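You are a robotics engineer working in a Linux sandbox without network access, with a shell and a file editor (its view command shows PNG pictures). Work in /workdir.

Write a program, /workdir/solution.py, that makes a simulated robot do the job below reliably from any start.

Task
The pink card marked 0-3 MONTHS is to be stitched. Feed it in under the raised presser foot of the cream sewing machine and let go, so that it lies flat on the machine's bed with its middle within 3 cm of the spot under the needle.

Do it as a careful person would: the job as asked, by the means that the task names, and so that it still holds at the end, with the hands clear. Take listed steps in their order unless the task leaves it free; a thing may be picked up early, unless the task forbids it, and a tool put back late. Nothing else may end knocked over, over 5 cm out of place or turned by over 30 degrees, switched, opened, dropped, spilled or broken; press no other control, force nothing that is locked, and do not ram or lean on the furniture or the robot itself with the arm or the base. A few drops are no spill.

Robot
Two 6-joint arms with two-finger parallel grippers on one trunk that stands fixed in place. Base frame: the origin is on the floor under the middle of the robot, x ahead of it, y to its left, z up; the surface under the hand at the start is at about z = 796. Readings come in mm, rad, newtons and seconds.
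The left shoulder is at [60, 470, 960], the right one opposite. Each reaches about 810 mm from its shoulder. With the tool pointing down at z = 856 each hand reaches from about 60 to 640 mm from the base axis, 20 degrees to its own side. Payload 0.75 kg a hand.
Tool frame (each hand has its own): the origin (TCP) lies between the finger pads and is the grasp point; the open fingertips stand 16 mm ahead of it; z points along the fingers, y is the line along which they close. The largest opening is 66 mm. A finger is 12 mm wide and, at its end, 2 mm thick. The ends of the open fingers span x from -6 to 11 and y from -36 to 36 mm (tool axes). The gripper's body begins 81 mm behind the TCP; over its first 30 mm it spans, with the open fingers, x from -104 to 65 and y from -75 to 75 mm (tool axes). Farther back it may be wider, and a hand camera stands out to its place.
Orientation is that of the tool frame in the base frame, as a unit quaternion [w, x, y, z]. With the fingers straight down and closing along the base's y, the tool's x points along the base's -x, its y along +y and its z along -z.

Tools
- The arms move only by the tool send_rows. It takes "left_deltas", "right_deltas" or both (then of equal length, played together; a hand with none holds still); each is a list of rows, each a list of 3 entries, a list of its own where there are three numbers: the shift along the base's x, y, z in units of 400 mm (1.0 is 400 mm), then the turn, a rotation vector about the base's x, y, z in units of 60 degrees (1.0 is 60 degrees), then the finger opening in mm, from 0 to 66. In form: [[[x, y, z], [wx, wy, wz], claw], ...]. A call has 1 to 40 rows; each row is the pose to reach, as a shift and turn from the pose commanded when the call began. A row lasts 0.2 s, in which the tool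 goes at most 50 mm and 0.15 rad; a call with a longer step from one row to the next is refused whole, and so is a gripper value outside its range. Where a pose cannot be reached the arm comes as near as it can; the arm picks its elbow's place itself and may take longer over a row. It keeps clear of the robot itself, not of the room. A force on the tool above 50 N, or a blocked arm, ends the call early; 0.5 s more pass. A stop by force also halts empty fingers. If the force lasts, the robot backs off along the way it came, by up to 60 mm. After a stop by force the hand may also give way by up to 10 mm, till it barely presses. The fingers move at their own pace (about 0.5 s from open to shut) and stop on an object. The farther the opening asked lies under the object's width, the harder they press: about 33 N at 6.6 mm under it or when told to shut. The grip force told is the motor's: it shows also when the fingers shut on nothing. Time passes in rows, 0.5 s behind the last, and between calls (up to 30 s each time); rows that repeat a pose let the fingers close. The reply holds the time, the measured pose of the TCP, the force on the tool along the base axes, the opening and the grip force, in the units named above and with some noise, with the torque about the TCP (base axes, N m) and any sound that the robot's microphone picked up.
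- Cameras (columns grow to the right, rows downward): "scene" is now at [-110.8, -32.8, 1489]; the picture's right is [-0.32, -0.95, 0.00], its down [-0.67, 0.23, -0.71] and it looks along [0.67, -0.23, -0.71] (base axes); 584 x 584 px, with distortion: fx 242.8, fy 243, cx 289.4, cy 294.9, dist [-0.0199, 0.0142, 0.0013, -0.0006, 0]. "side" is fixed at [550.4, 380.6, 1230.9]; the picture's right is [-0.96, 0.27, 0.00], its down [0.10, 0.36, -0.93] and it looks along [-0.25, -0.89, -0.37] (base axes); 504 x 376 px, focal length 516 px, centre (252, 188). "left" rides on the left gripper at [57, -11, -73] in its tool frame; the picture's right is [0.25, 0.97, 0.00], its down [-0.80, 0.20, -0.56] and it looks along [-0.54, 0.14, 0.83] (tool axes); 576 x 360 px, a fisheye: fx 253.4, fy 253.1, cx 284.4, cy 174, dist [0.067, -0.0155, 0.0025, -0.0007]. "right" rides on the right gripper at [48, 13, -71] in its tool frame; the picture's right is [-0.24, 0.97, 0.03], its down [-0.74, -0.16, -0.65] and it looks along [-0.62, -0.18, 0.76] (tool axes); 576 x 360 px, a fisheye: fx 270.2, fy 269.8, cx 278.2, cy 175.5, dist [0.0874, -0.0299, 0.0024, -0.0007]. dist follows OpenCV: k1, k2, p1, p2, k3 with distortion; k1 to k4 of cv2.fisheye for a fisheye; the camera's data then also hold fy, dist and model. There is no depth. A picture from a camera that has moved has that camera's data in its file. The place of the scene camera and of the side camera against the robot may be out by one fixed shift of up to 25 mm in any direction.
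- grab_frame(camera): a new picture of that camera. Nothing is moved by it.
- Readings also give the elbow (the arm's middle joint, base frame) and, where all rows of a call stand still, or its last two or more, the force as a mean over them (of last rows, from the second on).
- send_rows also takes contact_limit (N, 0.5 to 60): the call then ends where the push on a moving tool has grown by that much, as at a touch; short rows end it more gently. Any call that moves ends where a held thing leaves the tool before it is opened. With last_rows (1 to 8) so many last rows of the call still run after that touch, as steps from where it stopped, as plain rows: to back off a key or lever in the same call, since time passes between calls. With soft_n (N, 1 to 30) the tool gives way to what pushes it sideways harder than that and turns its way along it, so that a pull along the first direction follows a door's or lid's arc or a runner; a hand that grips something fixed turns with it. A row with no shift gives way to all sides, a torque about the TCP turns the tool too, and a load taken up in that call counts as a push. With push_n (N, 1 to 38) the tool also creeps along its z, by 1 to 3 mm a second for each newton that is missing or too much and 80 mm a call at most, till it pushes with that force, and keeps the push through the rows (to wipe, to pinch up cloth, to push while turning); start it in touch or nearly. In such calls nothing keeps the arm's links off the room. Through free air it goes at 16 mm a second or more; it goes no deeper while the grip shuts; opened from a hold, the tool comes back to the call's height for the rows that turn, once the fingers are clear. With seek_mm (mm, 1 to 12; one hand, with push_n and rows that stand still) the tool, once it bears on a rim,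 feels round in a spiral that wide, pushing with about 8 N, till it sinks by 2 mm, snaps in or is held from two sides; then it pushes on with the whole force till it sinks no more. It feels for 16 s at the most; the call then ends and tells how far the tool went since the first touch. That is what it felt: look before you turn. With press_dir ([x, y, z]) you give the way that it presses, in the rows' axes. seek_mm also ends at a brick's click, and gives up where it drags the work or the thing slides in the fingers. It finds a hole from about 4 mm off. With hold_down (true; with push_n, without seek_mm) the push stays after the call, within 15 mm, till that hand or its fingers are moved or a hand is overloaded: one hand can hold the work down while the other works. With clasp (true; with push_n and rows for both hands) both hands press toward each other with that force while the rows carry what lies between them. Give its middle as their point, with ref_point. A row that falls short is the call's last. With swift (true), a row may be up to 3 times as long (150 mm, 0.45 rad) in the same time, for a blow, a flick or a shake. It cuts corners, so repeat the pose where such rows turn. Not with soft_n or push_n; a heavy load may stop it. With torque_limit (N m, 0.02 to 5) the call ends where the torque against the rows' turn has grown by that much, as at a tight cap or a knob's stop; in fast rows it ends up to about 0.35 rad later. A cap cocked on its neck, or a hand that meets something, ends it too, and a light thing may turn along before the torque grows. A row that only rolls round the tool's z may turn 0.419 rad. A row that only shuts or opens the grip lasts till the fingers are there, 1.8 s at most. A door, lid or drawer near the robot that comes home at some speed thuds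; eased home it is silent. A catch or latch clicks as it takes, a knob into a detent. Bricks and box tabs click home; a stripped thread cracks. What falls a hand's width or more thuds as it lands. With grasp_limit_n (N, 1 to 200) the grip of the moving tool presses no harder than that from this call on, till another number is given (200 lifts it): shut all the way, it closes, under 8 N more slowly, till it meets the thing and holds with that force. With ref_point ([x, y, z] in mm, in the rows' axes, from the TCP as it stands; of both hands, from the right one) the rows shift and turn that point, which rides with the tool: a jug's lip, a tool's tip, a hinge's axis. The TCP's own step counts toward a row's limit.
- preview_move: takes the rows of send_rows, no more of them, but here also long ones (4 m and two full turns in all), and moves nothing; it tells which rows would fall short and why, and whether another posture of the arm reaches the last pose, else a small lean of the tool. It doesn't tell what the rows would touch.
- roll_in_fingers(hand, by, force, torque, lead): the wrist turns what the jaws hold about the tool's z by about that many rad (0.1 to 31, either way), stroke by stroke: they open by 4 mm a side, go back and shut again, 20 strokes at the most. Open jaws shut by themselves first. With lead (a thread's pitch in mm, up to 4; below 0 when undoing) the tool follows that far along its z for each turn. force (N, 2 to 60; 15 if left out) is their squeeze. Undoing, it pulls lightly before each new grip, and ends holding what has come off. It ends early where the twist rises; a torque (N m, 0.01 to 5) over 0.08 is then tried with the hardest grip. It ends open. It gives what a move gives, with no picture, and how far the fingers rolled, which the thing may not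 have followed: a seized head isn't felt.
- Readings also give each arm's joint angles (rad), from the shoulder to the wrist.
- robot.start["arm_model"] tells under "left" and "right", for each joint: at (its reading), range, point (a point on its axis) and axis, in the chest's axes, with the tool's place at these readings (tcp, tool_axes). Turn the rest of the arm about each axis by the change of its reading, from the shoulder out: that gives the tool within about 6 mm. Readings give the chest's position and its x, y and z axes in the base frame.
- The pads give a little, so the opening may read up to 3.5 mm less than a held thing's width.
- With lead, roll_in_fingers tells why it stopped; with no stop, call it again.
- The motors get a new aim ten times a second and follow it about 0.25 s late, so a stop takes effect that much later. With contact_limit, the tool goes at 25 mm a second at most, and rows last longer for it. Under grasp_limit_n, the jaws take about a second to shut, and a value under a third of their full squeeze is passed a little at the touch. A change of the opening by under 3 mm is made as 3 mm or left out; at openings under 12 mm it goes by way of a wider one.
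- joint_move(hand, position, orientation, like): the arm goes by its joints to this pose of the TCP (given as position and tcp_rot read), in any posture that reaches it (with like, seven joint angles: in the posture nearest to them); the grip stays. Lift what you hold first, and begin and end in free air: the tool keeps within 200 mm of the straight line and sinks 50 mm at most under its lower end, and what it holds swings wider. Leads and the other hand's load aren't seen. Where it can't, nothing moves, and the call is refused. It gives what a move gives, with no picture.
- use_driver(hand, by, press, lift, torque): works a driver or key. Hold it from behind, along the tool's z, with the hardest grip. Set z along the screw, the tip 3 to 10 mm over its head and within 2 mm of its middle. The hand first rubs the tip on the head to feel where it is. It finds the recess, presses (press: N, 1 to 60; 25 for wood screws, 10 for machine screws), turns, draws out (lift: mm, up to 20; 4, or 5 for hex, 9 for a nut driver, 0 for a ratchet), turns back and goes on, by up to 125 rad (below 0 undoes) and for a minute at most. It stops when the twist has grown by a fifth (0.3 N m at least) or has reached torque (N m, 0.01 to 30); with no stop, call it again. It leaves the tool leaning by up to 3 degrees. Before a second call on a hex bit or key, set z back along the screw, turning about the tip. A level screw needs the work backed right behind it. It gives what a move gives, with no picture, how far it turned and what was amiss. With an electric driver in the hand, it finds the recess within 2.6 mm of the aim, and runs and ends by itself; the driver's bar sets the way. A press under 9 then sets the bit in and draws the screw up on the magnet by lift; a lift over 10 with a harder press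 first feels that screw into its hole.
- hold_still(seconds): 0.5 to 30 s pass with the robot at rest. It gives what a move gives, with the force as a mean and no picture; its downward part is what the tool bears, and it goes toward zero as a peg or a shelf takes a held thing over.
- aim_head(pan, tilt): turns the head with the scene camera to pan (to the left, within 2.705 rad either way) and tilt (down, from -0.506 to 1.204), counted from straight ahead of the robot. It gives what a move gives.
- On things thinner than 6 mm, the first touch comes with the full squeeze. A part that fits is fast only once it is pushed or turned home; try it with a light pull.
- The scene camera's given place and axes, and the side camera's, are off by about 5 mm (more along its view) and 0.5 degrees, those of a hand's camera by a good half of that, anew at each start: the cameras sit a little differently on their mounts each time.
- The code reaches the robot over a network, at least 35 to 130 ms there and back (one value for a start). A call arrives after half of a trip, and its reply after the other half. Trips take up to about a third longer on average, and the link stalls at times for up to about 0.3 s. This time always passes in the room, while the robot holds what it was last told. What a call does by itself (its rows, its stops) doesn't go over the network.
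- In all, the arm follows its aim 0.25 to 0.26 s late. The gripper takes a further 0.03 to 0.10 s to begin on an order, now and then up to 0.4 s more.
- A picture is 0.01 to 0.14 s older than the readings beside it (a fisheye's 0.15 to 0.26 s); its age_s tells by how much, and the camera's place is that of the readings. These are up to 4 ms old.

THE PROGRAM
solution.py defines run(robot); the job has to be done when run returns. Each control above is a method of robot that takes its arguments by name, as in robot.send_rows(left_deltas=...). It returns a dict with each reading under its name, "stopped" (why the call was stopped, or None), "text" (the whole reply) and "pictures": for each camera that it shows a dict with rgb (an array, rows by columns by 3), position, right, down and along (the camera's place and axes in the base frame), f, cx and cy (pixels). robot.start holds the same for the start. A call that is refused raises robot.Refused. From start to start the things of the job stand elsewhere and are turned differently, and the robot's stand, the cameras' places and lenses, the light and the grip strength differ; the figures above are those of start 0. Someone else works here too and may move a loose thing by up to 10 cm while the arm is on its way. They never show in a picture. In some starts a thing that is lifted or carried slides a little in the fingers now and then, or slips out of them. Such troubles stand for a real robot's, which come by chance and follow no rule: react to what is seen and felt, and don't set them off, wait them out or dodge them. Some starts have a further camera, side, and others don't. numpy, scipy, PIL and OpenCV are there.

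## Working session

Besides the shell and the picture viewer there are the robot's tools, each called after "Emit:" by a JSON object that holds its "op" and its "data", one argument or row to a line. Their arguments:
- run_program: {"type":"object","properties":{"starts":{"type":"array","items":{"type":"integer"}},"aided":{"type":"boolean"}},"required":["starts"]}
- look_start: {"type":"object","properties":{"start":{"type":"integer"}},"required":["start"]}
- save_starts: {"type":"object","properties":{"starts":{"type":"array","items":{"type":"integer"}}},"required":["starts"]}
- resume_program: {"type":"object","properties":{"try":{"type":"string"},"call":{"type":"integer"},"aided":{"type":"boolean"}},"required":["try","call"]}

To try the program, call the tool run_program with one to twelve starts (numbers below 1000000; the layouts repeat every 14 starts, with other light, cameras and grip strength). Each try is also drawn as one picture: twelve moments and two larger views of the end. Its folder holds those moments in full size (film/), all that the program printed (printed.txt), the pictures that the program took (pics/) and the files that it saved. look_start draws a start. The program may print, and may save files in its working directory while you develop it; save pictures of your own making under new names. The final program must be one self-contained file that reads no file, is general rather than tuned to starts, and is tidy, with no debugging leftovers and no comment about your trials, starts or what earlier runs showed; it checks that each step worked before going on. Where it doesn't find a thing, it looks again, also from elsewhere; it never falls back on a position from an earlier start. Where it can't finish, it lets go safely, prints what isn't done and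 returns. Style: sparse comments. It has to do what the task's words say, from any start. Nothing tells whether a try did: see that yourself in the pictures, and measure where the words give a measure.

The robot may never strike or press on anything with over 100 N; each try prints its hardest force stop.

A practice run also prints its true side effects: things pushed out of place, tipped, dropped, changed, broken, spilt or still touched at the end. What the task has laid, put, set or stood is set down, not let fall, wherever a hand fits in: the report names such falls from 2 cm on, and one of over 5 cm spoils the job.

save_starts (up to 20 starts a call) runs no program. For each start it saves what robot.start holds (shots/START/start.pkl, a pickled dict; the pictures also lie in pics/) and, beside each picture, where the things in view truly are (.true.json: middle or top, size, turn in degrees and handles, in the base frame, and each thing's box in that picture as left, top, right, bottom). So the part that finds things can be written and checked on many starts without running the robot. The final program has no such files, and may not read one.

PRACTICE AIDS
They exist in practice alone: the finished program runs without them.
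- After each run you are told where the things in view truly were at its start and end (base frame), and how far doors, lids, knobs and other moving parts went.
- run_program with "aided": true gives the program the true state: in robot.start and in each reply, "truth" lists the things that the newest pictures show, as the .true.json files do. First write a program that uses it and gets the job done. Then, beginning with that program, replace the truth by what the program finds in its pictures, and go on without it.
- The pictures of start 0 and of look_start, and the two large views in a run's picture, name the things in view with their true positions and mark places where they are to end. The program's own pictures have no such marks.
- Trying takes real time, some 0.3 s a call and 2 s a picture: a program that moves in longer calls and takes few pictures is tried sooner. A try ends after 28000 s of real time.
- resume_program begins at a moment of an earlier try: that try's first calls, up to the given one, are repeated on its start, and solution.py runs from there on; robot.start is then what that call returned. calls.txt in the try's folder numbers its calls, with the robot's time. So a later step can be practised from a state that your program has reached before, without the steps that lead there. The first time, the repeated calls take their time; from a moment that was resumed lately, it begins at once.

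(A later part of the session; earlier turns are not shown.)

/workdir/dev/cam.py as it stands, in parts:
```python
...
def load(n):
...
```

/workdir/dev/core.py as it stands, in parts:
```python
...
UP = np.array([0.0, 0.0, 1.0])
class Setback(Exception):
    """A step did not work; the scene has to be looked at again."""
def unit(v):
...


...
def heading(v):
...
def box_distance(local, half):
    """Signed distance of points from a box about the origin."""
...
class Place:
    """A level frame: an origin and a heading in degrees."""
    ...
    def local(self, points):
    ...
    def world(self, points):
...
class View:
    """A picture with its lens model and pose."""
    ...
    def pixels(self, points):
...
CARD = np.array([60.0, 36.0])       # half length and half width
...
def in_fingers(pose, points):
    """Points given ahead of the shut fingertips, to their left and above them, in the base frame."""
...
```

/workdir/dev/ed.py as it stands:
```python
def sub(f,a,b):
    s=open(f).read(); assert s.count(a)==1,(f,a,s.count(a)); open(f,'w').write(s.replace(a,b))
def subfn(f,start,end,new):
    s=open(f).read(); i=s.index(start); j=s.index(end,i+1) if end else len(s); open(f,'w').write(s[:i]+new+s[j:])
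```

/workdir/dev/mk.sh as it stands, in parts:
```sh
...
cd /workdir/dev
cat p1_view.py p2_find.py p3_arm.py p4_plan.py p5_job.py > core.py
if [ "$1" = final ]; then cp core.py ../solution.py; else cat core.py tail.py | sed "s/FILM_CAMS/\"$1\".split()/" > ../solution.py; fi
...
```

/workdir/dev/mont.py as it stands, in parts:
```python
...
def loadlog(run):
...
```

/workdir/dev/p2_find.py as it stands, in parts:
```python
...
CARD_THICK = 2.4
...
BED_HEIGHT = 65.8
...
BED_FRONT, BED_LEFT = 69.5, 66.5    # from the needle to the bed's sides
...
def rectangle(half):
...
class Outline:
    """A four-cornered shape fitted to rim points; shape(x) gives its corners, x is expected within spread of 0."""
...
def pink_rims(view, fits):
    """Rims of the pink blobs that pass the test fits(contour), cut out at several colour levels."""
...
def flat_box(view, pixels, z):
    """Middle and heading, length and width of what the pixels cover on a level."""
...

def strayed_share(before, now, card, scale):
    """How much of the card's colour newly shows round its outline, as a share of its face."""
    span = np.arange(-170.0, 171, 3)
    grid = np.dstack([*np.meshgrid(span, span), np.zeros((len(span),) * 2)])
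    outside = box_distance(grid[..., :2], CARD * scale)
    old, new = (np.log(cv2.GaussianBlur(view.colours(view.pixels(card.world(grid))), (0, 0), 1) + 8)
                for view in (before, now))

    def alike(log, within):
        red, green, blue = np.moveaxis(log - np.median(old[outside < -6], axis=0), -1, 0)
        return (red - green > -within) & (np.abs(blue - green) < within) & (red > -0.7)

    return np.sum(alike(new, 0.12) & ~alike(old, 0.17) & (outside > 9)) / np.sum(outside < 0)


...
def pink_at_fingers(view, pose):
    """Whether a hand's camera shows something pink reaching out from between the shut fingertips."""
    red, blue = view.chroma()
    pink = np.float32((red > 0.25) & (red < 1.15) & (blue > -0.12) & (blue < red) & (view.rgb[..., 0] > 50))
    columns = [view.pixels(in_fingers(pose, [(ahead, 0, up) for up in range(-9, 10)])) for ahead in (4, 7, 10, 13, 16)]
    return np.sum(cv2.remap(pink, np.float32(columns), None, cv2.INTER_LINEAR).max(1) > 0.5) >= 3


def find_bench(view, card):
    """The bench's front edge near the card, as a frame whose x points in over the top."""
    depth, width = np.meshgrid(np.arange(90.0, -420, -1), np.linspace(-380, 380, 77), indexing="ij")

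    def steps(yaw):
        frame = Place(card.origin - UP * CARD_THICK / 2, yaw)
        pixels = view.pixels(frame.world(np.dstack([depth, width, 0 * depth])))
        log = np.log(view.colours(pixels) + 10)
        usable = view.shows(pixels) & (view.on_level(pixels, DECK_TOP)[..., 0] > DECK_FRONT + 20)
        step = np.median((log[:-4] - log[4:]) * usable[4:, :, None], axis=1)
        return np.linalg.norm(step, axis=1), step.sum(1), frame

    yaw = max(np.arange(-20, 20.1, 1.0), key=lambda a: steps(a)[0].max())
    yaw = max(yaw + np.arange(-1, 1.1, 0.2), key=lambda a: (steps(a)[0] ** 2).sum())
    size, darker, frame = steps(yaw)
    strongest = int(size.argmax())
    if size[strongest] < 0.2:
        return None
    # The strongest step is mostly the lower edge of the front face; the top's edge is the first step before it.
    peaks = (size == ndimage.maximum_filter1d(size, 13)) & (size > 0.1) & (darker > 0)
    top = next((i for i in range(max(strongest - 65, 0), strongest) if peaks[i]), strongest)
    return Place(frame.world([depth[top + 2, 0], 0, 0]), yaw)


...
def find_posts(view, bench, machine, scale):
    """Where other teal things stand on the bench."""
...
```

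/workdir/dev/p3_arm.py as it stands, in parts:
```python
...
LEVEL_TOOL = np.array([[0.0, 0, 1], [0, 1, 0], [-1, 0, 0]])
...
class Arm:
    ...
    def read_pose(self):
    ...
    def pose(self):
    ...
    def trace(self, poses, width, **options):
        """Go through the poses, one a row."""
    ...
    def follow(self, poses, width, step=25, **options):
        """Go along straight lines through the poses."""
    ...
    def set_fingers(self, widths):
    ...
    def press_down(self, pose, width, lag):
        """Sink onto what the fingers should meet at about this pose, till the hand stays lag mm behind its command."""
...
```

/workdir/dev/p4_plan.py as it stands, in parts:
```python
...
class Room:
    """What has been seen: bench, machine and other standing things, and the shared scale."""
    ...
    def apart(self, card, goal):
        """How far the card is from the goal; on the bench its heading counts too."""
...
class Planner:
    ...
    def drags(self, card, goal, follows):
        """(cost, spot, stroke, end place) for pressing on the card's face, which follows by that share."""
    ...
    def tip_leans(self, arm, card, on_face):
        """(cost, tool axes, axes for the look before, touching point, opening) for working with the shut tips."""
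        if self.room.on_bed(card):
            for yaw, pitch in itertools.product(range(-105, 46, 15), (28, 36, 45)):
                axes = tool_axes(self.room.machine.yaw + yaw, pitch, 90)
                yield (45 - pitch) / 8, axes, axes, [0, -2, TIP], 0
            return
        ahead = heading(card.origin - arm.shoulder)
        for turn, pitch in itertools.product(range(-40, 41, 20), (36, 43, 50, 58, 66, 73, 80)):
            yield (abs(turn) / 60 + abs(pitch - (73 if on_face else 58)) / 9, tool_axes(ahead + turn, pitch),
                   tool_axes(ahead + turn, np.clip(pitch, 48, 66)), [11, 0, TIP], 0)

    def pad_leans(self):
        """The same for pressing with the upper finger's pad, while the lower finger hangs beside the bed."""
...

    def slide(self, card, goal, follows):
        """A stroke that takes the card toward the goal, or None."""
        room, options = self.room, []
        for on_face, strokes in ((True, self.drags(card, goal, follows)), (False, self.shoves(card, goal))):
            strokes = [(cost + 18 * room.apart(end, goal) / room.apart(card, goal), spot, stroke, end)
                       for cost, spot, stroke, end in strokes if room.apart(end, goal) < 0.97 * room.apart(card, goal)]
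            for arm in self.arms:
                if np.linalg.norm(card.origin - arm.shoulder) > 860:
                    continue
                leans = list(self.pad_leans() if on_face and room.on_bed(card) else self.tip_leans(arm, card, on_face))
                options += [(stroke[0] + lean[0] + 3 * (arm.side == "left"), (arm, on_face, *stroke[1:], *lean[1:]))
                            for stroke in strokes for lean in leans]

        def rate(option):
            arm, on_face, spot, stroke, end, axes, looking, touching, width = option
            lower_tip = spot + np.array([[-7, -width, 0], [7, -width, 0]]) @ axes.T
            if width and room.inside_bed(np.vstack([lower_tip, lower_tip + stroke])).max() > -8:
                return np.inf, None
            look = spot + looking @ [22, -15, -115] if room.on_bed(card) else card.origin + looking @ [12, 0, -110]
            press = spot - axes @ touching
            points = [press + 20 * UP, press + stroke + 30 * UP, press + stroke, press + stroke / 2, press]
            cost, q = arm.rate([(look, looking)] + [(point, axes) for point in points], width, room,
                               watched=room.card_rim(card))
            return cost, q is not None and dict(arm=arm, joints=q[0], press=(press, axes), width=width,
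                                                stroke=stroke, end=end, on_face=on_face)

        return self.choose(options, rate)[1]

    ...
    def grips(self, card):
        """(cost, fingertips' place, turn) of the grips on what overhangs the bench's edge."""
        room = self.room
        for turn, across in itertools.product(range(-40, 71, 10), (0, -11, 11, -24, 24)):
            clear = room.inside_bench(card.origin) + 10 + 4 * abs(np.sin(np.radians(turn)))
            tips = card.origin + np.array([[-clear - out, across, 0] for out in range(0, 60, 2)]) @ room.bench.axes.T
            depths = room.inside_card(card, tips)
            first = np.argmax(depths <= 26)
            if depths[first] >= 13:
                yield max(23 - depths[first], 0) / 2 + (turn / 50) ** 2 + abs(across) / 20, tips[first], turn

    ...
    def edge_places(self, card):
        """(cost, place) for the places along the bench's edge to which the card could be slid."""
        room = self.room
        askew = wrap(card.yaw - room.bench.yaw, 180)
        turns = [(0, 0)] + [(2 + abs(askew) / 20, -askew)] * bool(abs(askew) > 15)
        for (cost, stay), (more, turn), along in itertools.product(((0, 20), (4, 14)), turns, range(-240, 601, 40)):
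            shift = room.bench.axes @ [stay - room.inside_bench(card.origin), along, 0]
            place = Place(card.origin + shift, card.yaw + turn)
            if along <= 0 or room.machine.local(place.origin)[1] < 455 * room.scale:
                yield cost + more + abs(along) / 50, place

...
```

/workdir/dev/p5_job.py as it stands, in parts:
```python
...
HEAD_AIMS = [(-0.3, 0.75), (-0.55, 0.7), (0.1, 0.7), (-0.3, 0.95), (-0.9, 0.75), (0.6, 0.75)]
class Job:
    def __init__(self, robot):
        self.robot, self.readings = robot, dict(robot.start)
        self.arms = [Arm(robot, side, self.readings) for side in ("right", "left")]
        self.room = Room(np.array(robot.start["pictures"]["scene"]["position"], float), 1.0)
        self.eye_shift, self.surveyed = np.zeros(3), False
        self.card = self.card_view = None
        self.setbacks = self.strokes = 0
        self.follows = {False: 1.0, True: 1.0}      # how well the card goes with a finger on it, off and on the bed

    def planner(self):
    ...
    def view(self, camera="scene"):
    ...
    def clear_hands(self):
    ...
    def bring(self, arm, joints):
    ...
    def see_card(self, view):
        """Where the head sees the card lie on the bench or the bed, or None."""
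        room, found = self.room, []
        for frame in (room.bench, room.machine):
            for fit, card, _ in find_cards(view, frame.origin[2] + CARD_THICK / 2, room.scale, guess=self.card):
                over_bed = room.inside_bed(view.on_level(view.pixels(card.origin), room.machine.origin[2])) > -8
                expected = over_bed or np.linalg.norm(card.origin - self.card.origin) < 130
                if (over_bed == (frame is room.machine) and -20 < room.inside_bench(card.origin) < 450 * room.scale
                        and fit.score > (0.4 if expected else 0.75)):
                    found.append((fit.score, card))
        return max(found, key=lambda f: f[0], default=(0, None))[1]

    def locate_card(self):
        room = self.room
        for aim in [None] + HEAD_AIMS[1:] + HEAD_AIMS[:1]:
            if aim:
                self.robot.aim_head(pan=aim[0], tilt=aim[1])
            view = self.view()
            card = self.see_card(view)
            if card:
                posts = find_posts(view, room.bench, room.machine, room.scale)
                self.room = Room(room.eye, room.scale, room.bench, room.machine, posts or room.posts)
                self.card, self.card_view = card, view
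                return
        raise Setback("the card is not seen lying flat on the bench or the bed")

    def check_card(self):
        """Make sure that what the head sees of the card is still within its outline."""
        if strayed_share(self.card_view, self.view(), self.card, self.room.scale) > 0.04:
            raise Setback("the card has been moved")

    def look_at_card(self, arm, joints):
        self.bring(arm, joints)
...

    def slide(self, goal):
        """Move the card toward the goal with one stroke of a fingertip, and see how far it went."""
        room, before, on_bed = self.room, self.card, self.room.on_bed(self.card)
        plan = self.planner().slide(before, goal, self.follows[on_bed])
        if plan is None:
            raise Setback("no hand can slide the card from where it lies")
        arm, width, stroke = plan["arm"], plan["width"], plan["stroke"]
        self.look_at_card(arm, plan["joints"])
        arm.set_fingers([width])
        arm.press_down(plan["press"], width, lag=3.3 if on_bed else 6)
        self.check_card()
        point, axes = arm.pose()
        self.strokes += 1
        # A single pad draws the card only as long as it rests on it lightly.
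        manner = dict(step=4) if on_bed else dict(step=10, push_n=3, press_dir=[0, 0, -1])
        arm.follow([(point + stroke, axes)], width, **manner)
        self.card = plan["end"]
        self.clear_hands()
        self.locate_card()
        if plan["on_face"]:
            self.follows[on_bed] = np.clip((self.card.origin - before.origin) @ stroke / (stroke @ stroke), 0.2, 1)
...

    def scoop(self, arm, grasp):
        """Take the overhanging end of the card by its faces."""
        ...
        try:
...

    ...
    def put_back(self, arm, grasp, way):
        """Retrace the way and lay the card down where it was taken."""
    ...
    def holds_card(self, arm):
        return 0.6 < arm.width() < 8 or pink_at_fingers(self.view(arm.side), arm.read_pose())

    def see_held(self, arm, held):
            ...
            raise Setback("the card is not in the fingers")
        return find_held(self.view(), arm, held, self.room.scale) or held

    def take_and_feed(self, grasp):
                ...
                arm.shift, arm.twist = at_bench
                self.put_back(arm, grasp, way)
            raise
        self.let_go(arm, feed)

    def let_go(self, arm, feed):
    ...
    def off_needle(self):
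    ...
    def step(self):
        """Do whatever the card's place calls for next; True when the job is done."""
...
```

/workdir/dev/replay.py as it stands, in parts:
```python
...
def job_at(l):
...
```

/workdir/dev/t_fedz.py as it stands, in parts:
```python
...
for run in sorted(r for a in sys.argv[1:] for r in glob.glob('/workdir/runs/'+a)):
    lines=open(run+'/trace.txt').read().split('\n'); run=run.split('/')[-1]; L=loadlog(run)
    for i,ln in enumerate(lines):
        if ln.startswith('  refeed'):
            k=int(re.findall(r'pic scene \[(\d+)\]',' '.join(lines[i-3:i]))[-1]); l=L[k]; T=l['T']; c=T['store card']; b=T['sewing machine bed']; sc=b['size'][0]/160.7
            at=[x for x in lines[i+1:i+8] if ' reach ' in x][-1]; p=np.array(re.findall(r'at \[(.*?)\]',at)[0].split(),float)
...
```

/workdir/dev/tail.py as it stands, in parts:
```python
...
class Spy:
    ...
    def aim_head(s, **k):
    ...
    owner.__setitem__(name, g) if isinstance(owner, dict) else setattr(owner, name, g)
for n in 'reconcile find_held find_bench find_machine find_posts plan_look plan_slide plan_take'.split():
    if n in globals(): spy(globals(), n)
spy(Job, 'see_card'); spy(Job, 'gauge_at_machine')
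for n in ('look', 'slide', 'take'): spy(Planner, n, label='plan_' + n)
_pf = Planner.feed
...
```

View /workdir/runs/027_start102/film.png

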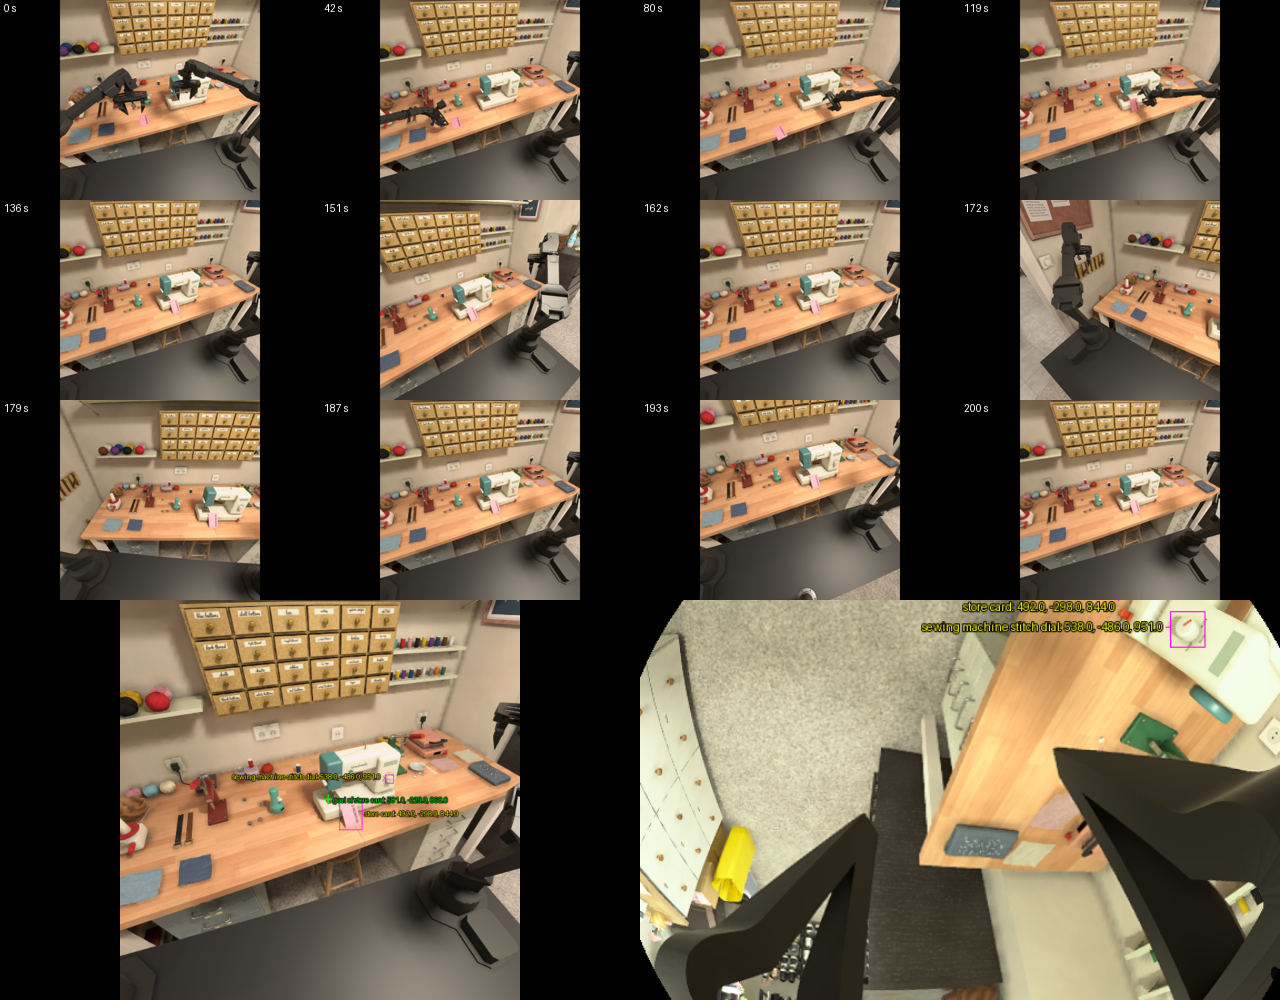

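```bash
cd /workdir/dev; python mont.py 027_start102 2 13 15; python - <<'E'
exec(open('replay.py').read())
L=loadlog('027_start102')
for k in (13,15):
    l=L[k];j=job_at(l);a=j.arms[0];p,ax=a.pose();c=l['T']['store card']
    loc=(np.array(c['centre'])-p)@ax; print(loc[[2,0,1]]-[16,0,0], a.shift, Rotation.from_matrix(ax@LEVEL_TOOL.T).as_euler('ZYX',degrees=True), c['yaw'],c['tilt'], View(l['pic']).pixels(in_fingers(a.read_pose(),[(0,0,0),(10,0,0),(16,0,0)])).round().tolist())
E
python feeds.py '027*' | cut -c1-200
```

```text
[ 38.8 -19.7   8.9] [ 6.4  0.1 -0.7] [55.3 12.2 90. ] -165.0 10 [[289.0, 176.0], [288.0, 164.0], [288.0, 158.0]]
[ 37.  -30.1   7.2] [10.8 -1.1 -0.6] [ 5.8  7.  89.7] 146.0 3 [[289.0, 176.0], [289.0, 164.0], [289.0, 158.0]]
027_start100 p26 [ 14. -38. -49.] [ 14. -37. -49.] None 1.9T 1.9T plate 0.62 dz -11 feed [-57.  22.] off [ 1. -8. 10.]
027_start101 p10 [ 43.   4. -10.] [ 40.   3. -11.] [ 26.   3. -10.] 2.0T 2.0T plate 0.65 dz 4 feed [-21.  22.] off [ 3. -2.  1.]
027_start102 - ['Setback: the card is not in the fingers.', 'Setback: the card is not seen lying flat on the bench or the bed.', 'Setback: the card is not seen lying flat on the bench or the bed.', 'S
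027_start103 p15 [ 44.  -8. -24.] [ 40.  -6. -25.] [ 31.  -2. -26.] 2.2T 2.2T plate 0.62 dz 5 feed [16. 28.] off [10. -6.  2.]
027_start104 p20 [ 41. -11. -37.] [ 41. -11. -39.] [ 32.  -6. -41.] 2.3T 2.3T plate 0.62 dz 0 feed [12. 28.] off [10. -7.  2.]
027_start105 p10 [ 43.   4. -10.] [37.  8. -9.] [37.  4. -8.] 2.4T 2.4T plate 0.62 dz 3 feed [-7. 22.] off [-5. -1. -2.]
027_start106 p33 [ 23. -31. -68.] [ 23. -31. -75.] [ 22. -28. -75.] 1.8T 1.8T plate 0.65 dz -0 feed [10. 22.] off [-7. -4.  4.]
027_start107 p20 [ 25. -36. -77.] [ 21. -40. -77.] [ 17. -31. -77.] 2.0T 1.8T plate 0.62 dz 0 feed [22. 22.] off [-29.   6.  11.]
027_start108 p10 [ 41. -20. -41.] [ 39. -20. -41.] [ 36. -20. -42.] 2.4T 2.4T plate 0.67 dz -1 feed [-0. 22.] off [-22.  -4.   7.]
027_start109 p10 [ 40. -14. -46.] [ 40.  -8. -48.] [ 37. -10. -44.] 2.2T 2.2T plate 0.62 dz 1 feed [16. 28.] off [-21.  -6.   5.]
027_start110 p20 [ 22. -29. -70.] [ 17. -27. -71.] [ 18. -30. -71.] 2.1T 2.1T plate 0.60 dz -5 feed [12. 22.] off [-9.  6.  1.]
027_start111 p20 [40. 18.  0.] [44. 18. -1.] [34. 19.  1.] 1.6T 1.6T plate 0.57 dz 0 feed [-10.  28.] off [-2.  4. -4.]
```

View /workdir/m1.png

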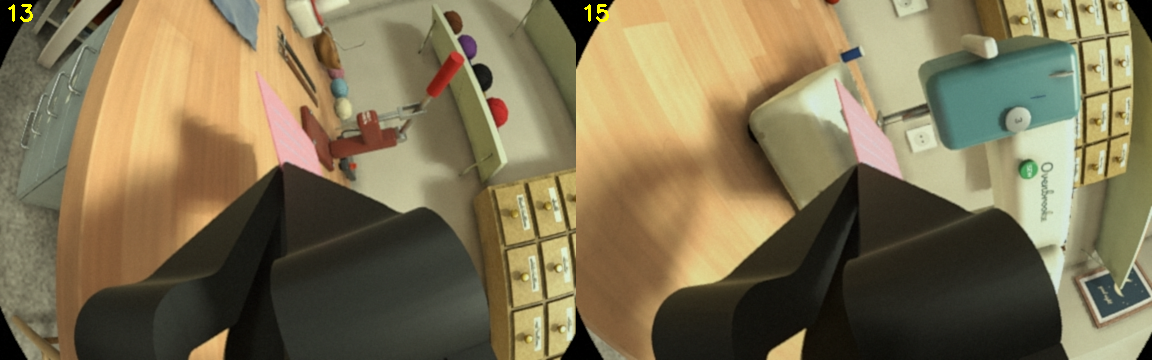

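```bash
cd /workdir/dev; grep -h "set_fingers" ../runs/02[347]*/trace.txt | grep -o " w [0-9.-]*" | sort | uniq -c | sort -k3 -n | head; cat > t_depth.py <<'E'
exec(open('replay.py').read())
import sys,glob,re
def P(s):
    m=re.search(r'P\(\[(.*?)\] (.*?)\)',s); return m and Place(np.array(m[1].split(),float),float(m[2]))
for run in sorted(r for a in sys.argv[1:] for r in glob.glob('/workdir/runs/'+a)):
    lines=open(run+'/trace.txt').read().split('\n'); run=run.split('/')[-1]; L=loadlog(run); s=L[-1]['scale']
    dep=lambda h: h and round(-box_distance(h.local(np.zeros(3))[:2],CARD*s))
    out=[]
    for i,ln in enumerate(lines):
        if ln.startswith('> take_and_feed'):
            t=lines[i-1]; out+=['| plan',dep(P(t[t.index('held='):])),'stay %.0f'%Place(*L[-1]['bench']).local(P(t).origin)[0],'p'+re.search(r'R\[\s*\S+\s+(\S+)',t)[1]]
        if ln.startswith('  find_held'):
            k=int(re.findall(r'\[(\d+)\]',lines[i-1])[0]); l=L[k]; j=job_at(l); a=j.arms[0]; p,ax=a.pose(); c=l['T']['store card']
            ref=[x for x in L[:k] if x['by']=='check_card'][-1]; off=np.array(ref['T']['store card']['centre'])-ref['card'][0]
            loc=((np.array(c['centre'])-off-p)@ax)[[2,0,1]]-[16,0,0]; 
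            out+=['seen',dep(P(ln)),'true',dep(Place(loc,c['yaw']-heading(ax[:,2])))]
        if ln.startswith('  holds'): out.append('w'+ln.split()[1])
    print(run,*out)
E
python t_depth.py '02[347]*'
```

```text
     79  w 0.0
      1  w 6.8
      1  w 7.3
      1  w 7.4
      1  w 7.7
      2  w 8.2
      1  w 8.3
      1  w 8.5
      2  w 8.6
      1  w 8.7
023_start10 | plan 26 stay 25 p20. w2.2 seen 30 true 26 w2.2 seen 33 true 30
023_start11 | plan 26 stay 24 p10. w2.0 seen 28 true 27 w2.0 seen 32 true 23
023_start13 | plan 22 stay 29 p20. w2.0 seen 12 true 20 w2.0 seen 21 true 23
023_start3 | plan 26 stay 23 p10. w2.1 seen 32 true 27 w2.1 seen 32 true 26
023_start7 | plan 25 stay 27 p10. w2.3 seen 32 true 25 w2.3 seen 28 true 16
023_start9 | plan 22 stay 27 p20. w2.1 seen 18 true 21 w1.9 seen 30 true 24
024_start42 | plan 21 stay 25 p33. w1.9 seen 19 true 21 w1.9 seen 20 true 22
024_start43 | plan 23 stay 27 p10. w2.0 seen 22 true 21 w2.0 seen 27 true 28
024_start44 | plan 21 stay 23 p26. w2.0 seen 21 true 21 w2.0 seen 20 true 20
024_start46 | plan 14 stay 31 p20. w1.5 seen 14 true 14 w1.5 seen 16 true 16
024_start47 | plan 24 stay 25 p10. w2.2 seen 28 true 25 w2.2 seen 31 true 32
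024_start48 | plan 25 stay 24 p15. w2.3 seen 24 true 28 w2.3 seen 28 true 28
024_start50 | plan 23 stay 22 p33. w1.7 seen 15 true 16 w1.7 seen 16 true 18 | plan 18 stay 28 p33. | plan 18 stay 28 p33. | plan 18 stay 28 p33. | plan 18 stay 28 p33. w1.7 seen 14 true 15 w1.7 seen 14 true 15
024_start54 | plan 23 stay 24 p20. w2.0 seen 18 true 21 w2.0 seen 22 true 22
027_start100 | plan 21 stay 27 p26. w1.9 seen 21 true 18 w1.9 seen None true 17
027_start101 | plan 26 stay 23 p10. w2.0 seen 29 true 26 w2.0 seen 33 true 33
027_start102 | plan 18 stay 27 p26. w1.4 seen 8 true 13 w0.6 w0.6
027_start103 | plan 22 stay 34 p15. w2.2 seen 27 true 24 w2.2 seen 28 true 28
027_start104 | plan 25 stay 29 p20. w2.3 seen 24 true 24 w2.3 seen 24 true 26
027_start105 | plan 26 stay 23 p10. w2.4 seen 27 true 28 w2.4 seen 31 true 28
027_start106 | plan 21 stay 23 p33. w1.8 seen 21 true 21 w1.8 seen 21 true 19
027_start107 | plan 21 stay 29 p20. w2.0 seen 18 true 19 w1.8 seen 27 true 20
027_start108 | plan 25 stay 24 p10. w2.4 seen 26 true 22 w2.4 seen 28 true 27
027_start109 | plan 22 stay 31 p10. w2.2 seen 17 true 23 w2.2 seen 23 true 25
027_start110 | plan 25 stay 21 p20. w2.1 seen 29 true 26 w2.1 seen 26 true 27
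027_start111 | plan 18 stay 31 p20. w1.6 seen 16 true 18 w1.6 seen 17 true 16
```

```bash
cd /workdir/dev; cat slides.py; python slides.py '027*' | cut -c1-220
```

```text
import sys,re,glob,numpy as np
from mont import loadlog
np.set_printoptions(precision=0, suppress=True, linewidth=200)
num=lambda s:np.array(re.findall(r'-?\d+\.?\d*',s),float)
I=lambda v:np.round(v).astype(int)
w=lambda a:(a+90)%180-90
for f in sorted(f for a in sys.argv[1:] for f in glob.glob(f'/workdir/runs/{a}/trace.txt')):
    txt=open(f).read(); T=txt.split('> slide')
    if len(T)<2: continue
    B=num([l for l in txt.split('\n') if 'find_bench' in l and 'P(' in l][-1].split('P(')[1]); a=np.radians(B[3]); R=np.array([[np.cos(a),-np.sin(a)],[np.sin(a),np.cos(a)]])
    for prev,t in zip(T,T[1:]):
        t=t.split('> step')[0];L=t.split('\n')
        try:
            pl=next(l for l in L if 'plan_slide' in l); ax=num(pl.split('press=')[1])[3:6]; end=num(pl.split('end=')[1]); goal=num(L[0])
            seen=[num(l.split('P(')[1]) for l in L if 'see_card' in l and 'P(' in l]
            d=lambda p:I(np.r_[(p[:2]-seen[0][:2])@R,w(p[3]-seen[0][3])])
            h=num(next(l for l in L if 'pressed' in l).split('xy')[0])[-1]
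            print(f.split('/')[3][9:],pl.split('arm=')[1][0],'face' if 'on_face=True' in pl else 'edge',I(ax),'goal',d(goal),'plan',d(end),'got',d(seen[-1]),'in %.0f'%((seen[-1][:2]-B[:2])@R)[0],'h %.1f'%h,*[l[9:] for l in L if 'Setb' in l])
        except Exception as e: print(f.split('/')[3][9:],'-',[l for l in L if 'Setb' in l])
100 r face [47 66  0] goal [ -7   1 -21] plan [ -7   1 -21] got [0 0 0] in 27 h -1.5
101 r face [39 73  0] goal [-3  0  0] plan [-3  0  0] got [0 0 0] in 23 h -2.6
102 l face [-67  58   0] goal [-7  7 -9] plan [-7  7 -9] got [0 0 0] in 27 h -1.0
103 l face [-37  73   0] goal [-14  -4  14] plan [-14  -4  14] got [0 0 0] in 34 h -1.4
104 r face [15 73  0] goal [-9 -3  7] plan [-9 -3  7] got [0 0 0] in 29 h -1.8
105 r face [42 50  0] goal [-3  0  0] plan [-3  0  0] got [0 0 0] in 23 h 0.7
106 r face [56 73  0] goal [-23  27  -2] plan [-23  27  -2] got [0 0 0] in 43 h -0.0
106 r edge [58 58  0] goal [-3 -1  0] plan [-4 -1  0] got [0 0 0] in 23 h -1.1
107 r face [ 1 73  0] goal [-9 -5  7] plan [-9 -5  7] got [0 0 0] in 28 h -3.0
107 r face [-58  38  90] goal [1 1 4] plan [1 1 4] got [0 0 0] in 228 h 2.8
108 r face [28 73  0] goal [-3 -2  1] plan [-3 -2  1] got [0 0 0] in 24 h 1.3
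108 r face [ 0 38 90] goal [9 2 0] plan [9 2 0] got [0 0 0] in 249 h 2.2
109 r face [14 73  0] goal [-11 -10  26] plan [-11 -10  26] got [0 0 0] in 31 h 1.3
109 r face [ 6 45 90] goal [0 1 1] plan [0 1 1] got [0 0 0] in 253 h 2.5
110 r face [56 73  0] goal [-1  0  1] plan [-1  0  1] got [0 0 0] in 21 h -0.0
111 r face [44 58  0] goal [-11  -2  10] plan [-11  -2  10] got [0 0 0] in 31 h -1.6
```

```bash
cd /workdir/dev; python - <<'E'
from cam import load
print({load(n)[1]['store card']['tilt'] for n in range(80)})
from ed import *
f='p2_find.py'
subfn(f,"    columns = [view.pixels(in_fingers","\n\ndef find_bench",'''    columns = [view.pixels(in_fingers(pose, [(ahead, 0, up) for up in range(-9, 10)])) for ahead in range(4, 29, 4)]
    return np.sum(cv2.remap(pink, np.float32(columns), None, cv2.INTER_LINEAR).max(1) > 0.5) >= 3
''')
sub(f,'''def strayed_share(''','''def find_leaning(view, machine, scale):
    """(score, corners) of the card as it might lean against the bed's front or left side."""
    z, found = machine.origin[2] - 30, []

    def fits(contour):
        box, length, _ = flat_box(view, contour, z)
        return box_distance(machine.local(box.origin)[:2] / scale + [0, 100], [140, 240]) < 0 and 50 < length < 220

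    for rim, trust in pink_rims(view, fits):
        for (turn, side), half in itertools.product(((0, BED_FRONT), (-90, BED_LEFT)), (CARD, CARD[::-1])):
            frame = Place(machine.origin - BED_HEIGHT * scale * UP, machine.yaw + turn)
            along = frame.local(flat_box(view, rim, z)[0].origin)[1] / scale

            def shape(x):
                tilt = np.radians(np.clip(50 + x[1], 15, 88))
                out = min(BED_HEIGHT / np.tan(tilt), 2 * half[0] * np.cos(tilt)) + side + x[2]
                corners = Rotation.from_euler("ZY", [x[3], -tilt]).apply(rectangle(half) + [half[0], 0, 0])
                return frame.world((corners + [-out, along + x[0], 0]) * scale)

            fit = Outline(view, rim, trust, shape, [30, 15, 4, 0.15], CARD_THICK)
            if abs(fit.x[2]) < 16:
                found.append((fit.score, shape(fit.x)))
    return max(found, key=lambda f: f[0], default=(0, None))


def strayed_share(''')

f='p4_plan.py'
sub(f,'''    def slide(self, card, goal, follows):
        """A stroke that takes the card toward the goal, or None."""
        room, options = self.room, []
        for on_face, strokes in ((True, self.drags(card, goal, follows)), (False, self.shoves(card, goal))):
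            strokes = [(cost + 18 * room.apart(end, goal) / room.apart(card, goal), spot, stroke, end)
                       for cost, spot, stroke, end in strokes if room.apart(end, goal) < 0.97 * room.apart(card, goal)]
            for arm in self.arms:
                if np.linalg.norm(card.origin - arm.shoulder) > 860:
                    continue
                leans = list(self.pad_leans() if on_face and room.on_bed(card) else self.tip_leans(arm, card, on_face))
                options += [(stroke[0] + lean[0] + 3 * (arm.side == "left"), (arm, on_face, *stroke[1:], *lean[1:]))
                            for stroke in strokes for lean in leans]
''','''    def slide(self, card, goal, follows):
        """A stroke that takes the card toward the goal, or None."""
        def useful(strokes):
            rated = [(self.room.apart(stroke[-1], goal) / self.room.apart(card, goal), stroke) for stroke in strokes]
            return [(stroke[0] + 18 * left, *stroke[1:]) for left, stroke in rated if left < 0.97]

        return self.stroke(card, useful(self.drags(card, goal, follows)), useful(self.shoves(card, goal)))

    def lay_flat(self, card, corners):
        """A stroke that pushes the foot of the leaning card sideways, so that it slips down, or None."""
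        inward, shoves = card.axes[:, 0], []
        for (near, far), depth, slant in itertools.product((corners[1:3], corners[2:0:-1]), (18, 12, 6), (0.15, 0)):
            way = unit(unit(far - near) - slant * inward)
            shoves.append(((18 - depth) / 3 - slant, near + depth * inward - 28 * way, 100 * way, card))
        return self.stroke(card, [], shoves)

    def stroke(self, card, drags, shoves):
        """The best of these strokes with an arm and a lean to go with it, or None."""
        room, options = self.room, []
        for arm, (on_face, strokes) in itertools.product(self.arms, ((True, drags), (False, shoves))):
            if np.linalg.norm(card.origin - arm.shoulder) < 860:
                leans = list(self.pad_leans() if on_face and room.on_bed(card) else self.tip_leans(arm, card, on_face))
                options += [(stroke[0] + lean[0] + 3 * (arm.side == "left"), (arm, on_face, *stroke[1:], *lean[1:]))
                            for stroke in strokes for lean in leans]
''')
sub(f,"((0, 20), (4, 14))","((0, 17), (4, 13))")
sub(f,"max(23 - depths[first], 0) / 2 +","max(23 - depths[first], 0) / 1.3 +")

f='p5_job.py'
sub(f,'''        """Where the head sees the card lie on the bench or the bed, or None."""''','''        """(score, place) of the card as the head sees it lie on the bench or the bed."""''')
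sub(f,"default=(0, None))[1]","default=(0, None))")
subfn(f,"    def locate_card(self","    def check_card",'''    def locate_card(self):
        room = self.room
        for aim in [None] + HEAD_AIMS[1:] + HEAD_AIMS[:1]:
            if aim:
                self.robot.aim_head(pan=aim[0], tilt=aim[1])
            view, self.leaning = self.view(), None
            score, card = self.see_card(view)
            if score < 0.9:
                rival, corners = find_leaning(view, room.machine, room.scale)
                if rival > max(score + 0.1, 0.6):
                    middle = np.r_[corners.mean(0)[:2], room.bench.origin[2]]
                    card, self.leaning = Place(middle, heading(corners[0] - corners[1])), corners
            if card:
                posts = find_posts(view, room.bench, room.machine, room.scale)
                self.room = Room(room.eye, room.scale, room.bench, room.machine, posts or room.posts)
                self.card, self.card_view = card, view
                return
        raise Setback("the card is not seen on the bench or the bed")

''')
sub(f,"self.card = self.card_view = None","self.card = self.card_view = self.leaning = None")
subfn(f,"    def slide(self, goal)","    def scoop(",'''    def stroke(self, plan):
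        """Set a fingertip down and draw it along."""
        if plan is None:
            raise Setback("no hand can slide the card from where it is")
        arm, width, on_bed = plan["arm"], plan["width"], self.room.on_bed(self.card)
        if self.leaning is None:
            self.look_at_card(arm, plan["joints"])
        else:
            self.bring(arm, plan["joints"])
        arm.set_fingers([width])
        arm.press_down(plan["press"], width, lag=3.3 if on_bed else 6)
        self.check_card()
        point, axes = arm.pose()
        self.strokes += 1
        # A single pad draws the card only as long as it rests on it lightly.
        manner = dict(step=4) if on_bed else dict(step=10, push_n=3, press_dir=[0, 0, -1])
        arm.follow([(point + plan["stroke"], axes)], width, **manner)
        self.card = plan["end"]

    def slide(self, goal):
        """Move the card toward the goal with one stroke, and see how far it went."""
        room, before, on_bed = self.room, self.card, self.room.on_bed(self.card)
        plan = self.planner().slide(before, goal, self.follows[on_bed])
        self.stroke(plan)
        self.clear_hands()
        self.locate_card()
        if plan["on_face"]:
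            gone = (self.card.origin - before.origin) @ unit(plan["stroke"])
            self.follows[on_bed] = np.clip(gone / np.linalg.norm(plan["stroke"]), 0.2, 1)
        if room.apart(self.card, plan["end"]) > 0.7 * room.apart(before, plan["end"]):
            raise Setback("the card did not follow the finger")

''')
sub(f,"        if strayed_share(","        if self.leaning is None and strayed_share(")
sub(f,"return 0.6 < arm.width() < 8 or","return 0.15 < arm.width() < 8 or")
sub(f,'''                self.put_back(arm, grasp, way)
            raise
''','''                self.put_back(arm, grasp, way)
            self.card = Place([*arm.pose()[0][:2], self.card.origin[2]], self.card.yaw)
            raise
''')
sub(f,'''        if self.room.on_bed(card):
            goal =''','''        if self.leaning is not None:
            self.stroke(planner.lay_flat(card, self.leaning))
            return False
        if self.room.on_bed(card):
            goal =''')
sub('tail.py',"for n in ('look', 'slide', 'take')","for n in ('look', 'slide', 'take', 'lay_flat')")
sub('tail.py',"'reconcile find_held","'find_leaning reconcile find_held")
E
./mk.sh ""; cat res.py; cat > t_lean.py <<'E'
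exec(open('replay.py').read())
import sys,glob,time
for run in sorted(r for a in sys.argv[1:] for r in glob.glob('/workdir/runs/'+a)):
    run=run.split('/')[-1]; L=loadlog(run); out=[]
    for i,l in enumerate(L):
        if l['by']!='locate_card' or (i and L[i-1]['by']=='locate_card' and l['T']['store card']['tilt']<10) or len(out)>8: continue
        j=job_at(l); v=j.view(); s,c=j.see_card(v); t=time.time(); r,co=find_leaning(v,j.room.machine,j.room.scale)
        out.append('%s%.2f/%.2f'%('L' if l['T']['store card']['tilt']>10 else 'b' if c and j.room.on_bed(c) else '',s,r))
    print(run,*out)
E
python t_lean.py '02[347]*'
```

```text
{0}
1535 ../solution.py
# usage: res.py RUN logindex body.py
import sys,numpy as np
from mont import loadlog
from cam import load
l=loadlog(sys.argv[1])[int(sys.argv[2])]
S0=load(0)[0]
A=lambda v:np.asarray(v).tolist()
P=lambda p:'Place(%r,%r)'%(A(p[0]),float(p[1]))
src=open('core.py').read()+open('tail.py').read().replace('FILM_CAMS','[]')
src+=f'''
def _run(robot):
    robot.start.setdefault('arm_model', {{h: dict(point=[0, p]) for h, p in {[(h,A(S0['arm_model'][h]['point'][1])) for h in ('left','right')]!r}}})
    robot.start['pictures'] = dict(scene=dict(position={A(np.add(loadlog(sys.argv[1])[0]['pic']['position'],l['eye_shift']))!r}))
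    job = Job(robot); job.eye_shift = np.array({A(l['eye_shift'])!r}); job.surveyed = True
    job.room = room = Room(job.room.eye, {float(l['scale'])}, {P(l['bench'])}, {P(l['machine'])}); job.card = {P(l['card'])}
    arm = job.arms[0]; arm.shift, arm.twist = np.array({A(l['err'][0][0])!r}), np.array({A(l['err'][0][1])!r}); M = room.machine
    def T(tag):
        robot.grab_frame('scene'); c = TRUTH['store card']; p, a = arm.pose()
        print(tag, M.local(np.array(c['centre'])).round(), c['yaw'], c['tilt'], 'tip', M.local(p + a @ [0, -arm.width() / 2, 16]).round(), ';')
'''+''.join('    '+x for x in open(sys.argv[3]))
open('../solution.py','w').write(src)
023_start10 1.00/0.00 1.00/0.00 1.00/0.00 b1.00/0.22
023_start11 1.00/0.00 1.00/0.38 1.00/0.00 1.00/0.00 1.00/0.00 1.00/0.00 1.00/0.00 1.00/0.00 b1.00/-0.20
023_start13 1.00/0.40 b1.00/0.43
023_start3 1.00/0.00 b1.00/0.53 b1.00/0.37
023_start7 1.00/0.00 1.00/0.00 1.00/0.00 b1.00/-0.02
023_start9 1.00/0.00 b1.00/0.42 b1.00/0.05
024_start42 1.00/0.00 1.00/0.00 b1.00/-0.48
024_start43 1.00/0.00 1.00/0.00 b1.00/0.31
024_start44 1.00/-0.16 b1.00/0.00
024_start46 1.00/0.00 b0.95/-0.39
024_start47 1.00/0.00 b1.00/0.12
024_start48 1.00/0.00 b1.00/0.06
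024_start50 1.00/0.00 1.00/-0.53 1.00/1.00 1.00/1.00 1.00/1.00 1.00/1.00 1.00/-0.20 1.00/0.20 1.00/-0.00
024_start54 1.00/0.00 1.00/0.00 1.00/0.00 b0.95/-0.46
027_start100 1.00/0.00 b0.97/-0.55
027_start101 1.00/-0.24 b1.00/0.42
027_start102 1.00/0.00 L0.00/0.93 L0.00/0.90 L0.00/0.97 L0.00/0.95 L0.00/0.95 L0.00/0.00 L0.00/0.93 L0.00/0.93
027_start103 1.00/0.10 b1.00/0.31
027_start104 1.00/0.00 b1.00/-0.20
027_start105 1.00/0.00 b1.00/0.27
027_start106 1.00/0.00 1.00/0.00 b0.97/-1.23
027_start107 1.00/0.00 b1.00/0.28 b1.00/-0.04
027_start108 1.00/0.00 b1.00/0.25 b1.00/-0.06
027_start109 1.00/0.00 b1.00/0.45 b1.00/0.38
027_start110 1.00/0.00 b0.97/-0.29
027_start111 1.00/0.00 b1.00/0.01
```

```bash
cd /workdir/dev; cat > b2.py <<'E'
for _ in range(10):
    try:
        if job.step():
            print("Done", job.off_needle()); return
        job.setbacks = 0
    except Setback as e:
        print("Setback:", e); job.setbacks += 1
E
python res.py 027_start102 19 b2.py; sed -n 74,78p ../runs/027_start102/calls.txt | cut -c1-150
```

```text
74 123.0 s send_rows
75 123.0 s grab_frame
76 125.0 s aim_head
77 125.0 s grab_frame
78 126.7 s aim_head
```

Emit:
{"op": "resume_program", "data": {
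  "try": "027_start102",
  "call": 74,
  "aided": true
}}

```text
start 102: the program ran to its end; ended at 335 s after 131 calls; force stops 1, the hardest at 50 N; side effects: none; picture: runs/028_start102/film.png
truly, at the start (base frame, mm): store card middle [458.0, 41.0, 804.0], turned -175.0 degrees; sewing machine bed top [585.0, -266.0, 868.0], turned -85.0 degrees; sewing machine sew button middle [553.0, -315.0, 1009.0], slid to -0.0 (shut 0.0, open 3.0); sewing machine foot lever middle [564.0, -202.0, 988.0], turned to 0.1 degrees (shut 0.0, open 50.0); sewing machine needle bar middle [581.0, -247.0, 932.0], slid to 1.0 (shut 0.0, open 25.0); sewing machine presser foot middle [594.0, -246.0, 909.0], slid to 0.0 (shut 0.0, open 21.0); sewing machine middle [602.0, -357.0, 948.0], turned -85.0 degrees; sewing machine stitch dial middle [538.0, -486.0, 951.0], turned to 0.0 degrees (shut 0.0, open 120.0); fabric shaver power switch middle [633.0, -24.0, 881.0], slid to -0.0 (shut 0.0, open 13.0); denim patch middle [427.0, 322.0, 804.0], its own corners [[482.0, 383.0, 804.0], [372.0, 374.0, 807.0], [374.0, 265.0, 804.0], [484.0, 273.0, 804.0]], 100% lying open; sewing machine power switch middle [529.0, -513.0, 829.0], slid to -0.0 (shut 0.0, open 13.0); belt punch lever middle [662.0, 253.0, 1019.0], turned to -0.0 degrees (shut 0.0, open 32.0); bobbin middle [602.0, 121.0, 808.0], turned -156.0 degrees; bobbin middle [611.0, 75.0, 808.0], turned -151.0 degrees; fabric shaver middle [652.0, -7.0, 865.0], turned -49.0 degrees
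truly, at the end (base frame, mm): store card middle [581.0, -238.0, 869.0], turned 96.0 degrees; sewing machine bed top [585.0, -266.0, 868.0], turned -85.0 degrees; hook rail second hook middle [439.0, 929.0, 1013.0], turned to 42.0 degrees (shut 0.0, open 42.0); sewing machine stitch dial middle [538.0, -486.0, 951.0], turned to 0.0 degrees (shut 0.0, open 120.0)
truly, parts that move: sewing machine sew button slides from 0 (shut) to 3 (open) mm: -0 at the start, -0 to -0 on the way, -0 at the end; sewing machine foot lever turns from 0 (shut) to 50 (open) degrees: 0.1 at the start, 0.1 to 0.1 on the way, 0.1 at the end; sewing machine needle bar slides from 0 (shut) to 25 (open) mm: 1 at the start, 1 to 1.4 on the way, 1.3 at the end; sewing machine presser foot slides from 0 (shut) to 21 (open) mm: 0 at the start, 0 to 0 on the way, 0 at the end; sewing machine stitch dial turns from 0 (shut) to 120 (open) degrees: 0 at the start, 0 to 0 on the way, 0 at the end; fabric shaver power switch slides from 0 (shut) to 13 (open) mm: -0 at the start, -0 to -0 on the way, -0 at the end; sewing machine power switch slides from 0 (shut) to 13 (open) mm: -0 at the start, -0 to -0 on the way, -0 at the end; belt punch lever turns from 0 (shut) to 32 (open) degrees: -0 at the start, -0 to -0 on the way, -0 at the end
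Setback: a move ended early: stopped in row 11 (right hand): the force on the tool passed its limit at 50 N (the readings are from after the stop); the commanded pose is now the measured one slide take_and_feed Done 9.161184418097505
```

```bash
cd /workdir/dev; head -24 ../runs/028_start102/trace.txt | cut -c1-260
```

```text
> step ()
   #1 pic scene [0] ([492.0, -298.0, 844.0], -175.0, 45)
  see_card 0.8s (0 None)
  find_leaning 0.5s (0.925 [[ 535.6 -256.7  881.7]
 [ 453.1 -267.1  798. ]
 [ 461.9 -337.4  798. ]
 [ 544.5 -327.   881.7]])
  find_posts 0.0s (P([671.2  -8.3 798. ] 5.6))
  plan_lay_flat 0.0s {arm=right joints=[ 0.2  0.1  2.2  0.7  0.4 -1.1] press=([ 483.9 -362.3  817.4] R[41.5 58.   0. ]) width=0 stroke=[-12.5  99.2   0. ] end=P([ 498.8 -297.   798. ] 7.2) on_face=False}
   #2 t129.6 r travel n23 [ 215.4  288.8 -343.4] miss [-2.  -0.1  2.9] at [ 445.5 -342.5  887.8] w 65.8 F [ 2. -1.  5.] 
   #3 t130.8 r set_fingers n1 [-0.  0. -0.] miss [-0.2 -0.2 -1. ] at [ 445.3 -342.7  886.8] w 0.0 F [-3. -3.  3.] 
   #4 t131.9 r press_down n3 [ 26.7 -30.2 -24. ] miss [-1.5 -0.9  0.4] at [ 470.5 -373.8  863.2] w 0.0 F [-12.   2.   1.] 
   #5 t133.1 r press_down n3 [ 13.4  11.5 -25.8] miss [ 0.6 -1.1 -0.3] at [ 484.5 -363.4  837.1] w 0.0 F [-11.  -3.   4.] 
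   #6 t134.2 r press_down n3 [-0.6  1.1 -7.7] miss [ 0.7  1.2 -1. ] at [ 484.6 -361.1  828.4] w 0.0 F [ 4. -1.  5.] 
  pressed #14 [45.8 19.7 11.   9.4  8.1  5.6  4.   3.   2.9  2.8  2.8] xy [1.3 1.8]
   #15 t143.0 r follow n11 [-12.5  99.2  -0. ] miss [ 0.6 -1.5  1.1] at [ 473.3 -262.8  821.3] w 0.0 F [-10.  -5.   4.] 
> step ()
   #16 t144.2 r back_out n3 [-0.  0. 32.] miss [-1.1  1.3  0.8] at [ 472.2 -261.5  854.1] w 0.0 F [-1.  0. -9.] 
   #17 t145.6 r back_out n4 [-23.8 -21.1  50.9] miss [-0.7  1.1 -1.1] at [ 447.7 -281.5  903.9] w 0.0 F [12.  6. -5.] 
   #18 t150.8 r travel n22 [-217.2 -347.3  322.9] miss [-4.7 -1.2  1.6] at [ 225.8 -630.  1228.4] w 65.7 F [ 3.  1. -8.] 
   #19 pic scene [1] ([476.0, -218.0, 840.0], -175.0, 40)
  see_card 0.7s (0 None)
  find_leaning 0.4s (0.950 [[ 523.2 -175.6  872.1]
 [ 432.2 -188.1  798. ]
```

```bash
cd /workdir/dev; sed -n 25,50p ../runs/028_start102/trace.txt | cut -c1-300; ls ../runs/028_start102/film
```

```text
 [ 441.9 -258.2  798. ]
 [ 532.8 -245.7  872.1]])
  find_posts 0.0s (P([670.4 -11.4 798. ] 5.6))
  plan_lay_flat 0.0s {arm=right joints=[ 0.4  0.2  2.1  0.6  0.5 -1.1] press=([ 468.1 -282.   817.4] R[50.9 58.   0. ]) width=0 stroke=[-28.2  96.    0. ] end=P([ 482.5 -216.9  798. ] 7.8) on_face=False}
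   #20 t157.9 r travel n26 [ 213.6  359.9 -343.5] miss [ 5.3 -3.2 -1.9] at [ 444.7 -273.3  883. ] w 65.7 F [ 3. -0.  6.] 
   #21 t159.1 r set_fingers n1 [ 0. -0.  0.] miss [-0.3  0.2 -1.2] at [ 444.4 -273.1  881.8] w 0.0 F [-4. -2.  3.] 
   #22 t160.0 r press_down n2 [ 13.7 -21.2 -19. ] miss [-1.   1.7  2.1] at [ 457.1 -292.6  864.9] w 0.0 F [4. 1. 6.] 
   #23 t161.4 r press_down n4 [ 11.   10.6 -27.5] miss [ 1.3 -0.4  0.4] at [ 469.4 -282.4  837.8] w 0.0 F [-11.  -3.   5.] 
   #24 t162.7 r press_down n4 [-1.3  0.4 -8.4] miss [-0.1 -0.5 -0.8] at [ 468.  -282.5  828.6] w 0.0 F [ 3. -0.  6.] 
  pressed #32 [47.5 20.4 11.2  9.   7.2  5.2  2.9  2.6  2.6  2.5  2.5] xy [ 0.1 -0.1]
   #34 t172.1 r follow n1 [-28.2  96.    0. ] miss [ 15.3 -46.1  -0.5] at [ 455.3 -232.2  819.4] w 0.0 F [ 5.  3. -9.] 
Setback: a move ended early: stopped in row 11 (right hand): the force on the tool passed its limit at 50 N (the readings are from after the stop); the commanded pose is now the measured one
> step ()
   #35 t173.3 r back_out n3 [ 0.  0. 32.] miss [ 1.   1.4 14.4] at [ 456.3 -230.8  865.8] w 0.0 F [-2.  0. -8.] 
   #36 t174.7 r back_out n4 [-20.  -24.7  50.9] miss [ 1.  -1.7  1.1] at [ 437.3 -257.2  917.8] w 0.0 F [12.  7. -4.] 
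   #37 t179.3 r travel n20 [-206.8 -371.6  309. ] miss [-1.8  0.6  0.3] at [ 228.7 -628.2 1227.1] w 65.9 F [ 2.  0. -9.] 
   #38 pic scene [2] ([461.0, -171.0, 835.0], 173.0, 34)
  see_card 0.8s (0 None)
  find_leaning 0.4s (1.000 [[ 523.  -141.5  858.5]
 [ 422.2 -130.7  798. ]
 [ 414.7 -201.1  798. ]
 [ 515.4 -211.9  858.5]])
  find_posts 0.0s (P([671.2  -8.3 798. ] 5.6))
  plan_lay_flat 0.0s {arm=right joints=[ 0.5  0.2  2.1  0.6  0.5 -1. ] press=([ 430.1 -230.2  817.4] R[56.2 58.  -0. ]) width=0 stroke=[10.6 99.4  0. ] end=P([ 468.8 -171.3  798. ] -6.1) on_face=False}
   #39 t185.9 r travel n23 [ 202.   400.  -342.2] miss [ 0.3 -2.2 -2.7] at [ 431.  -230.4  882.2] w 65.9 F [ 2. -1.  6.] 
   #40 t187.1 r set_fingers n1 [ 0. -0. -0.] miss [ 0.1  0.3 -1. ] at [ 431.1 -230.1  881.2] w 0.0 F [-0. -1.  3.] 
00_0s.png
01_36s.png
02_57s.png
03_92s.png
04_118s.png
05_144s.png
06_179s.png
07_208s.png
08_244s.png
09_292s.png
10_311s.png
11_335s.png
```

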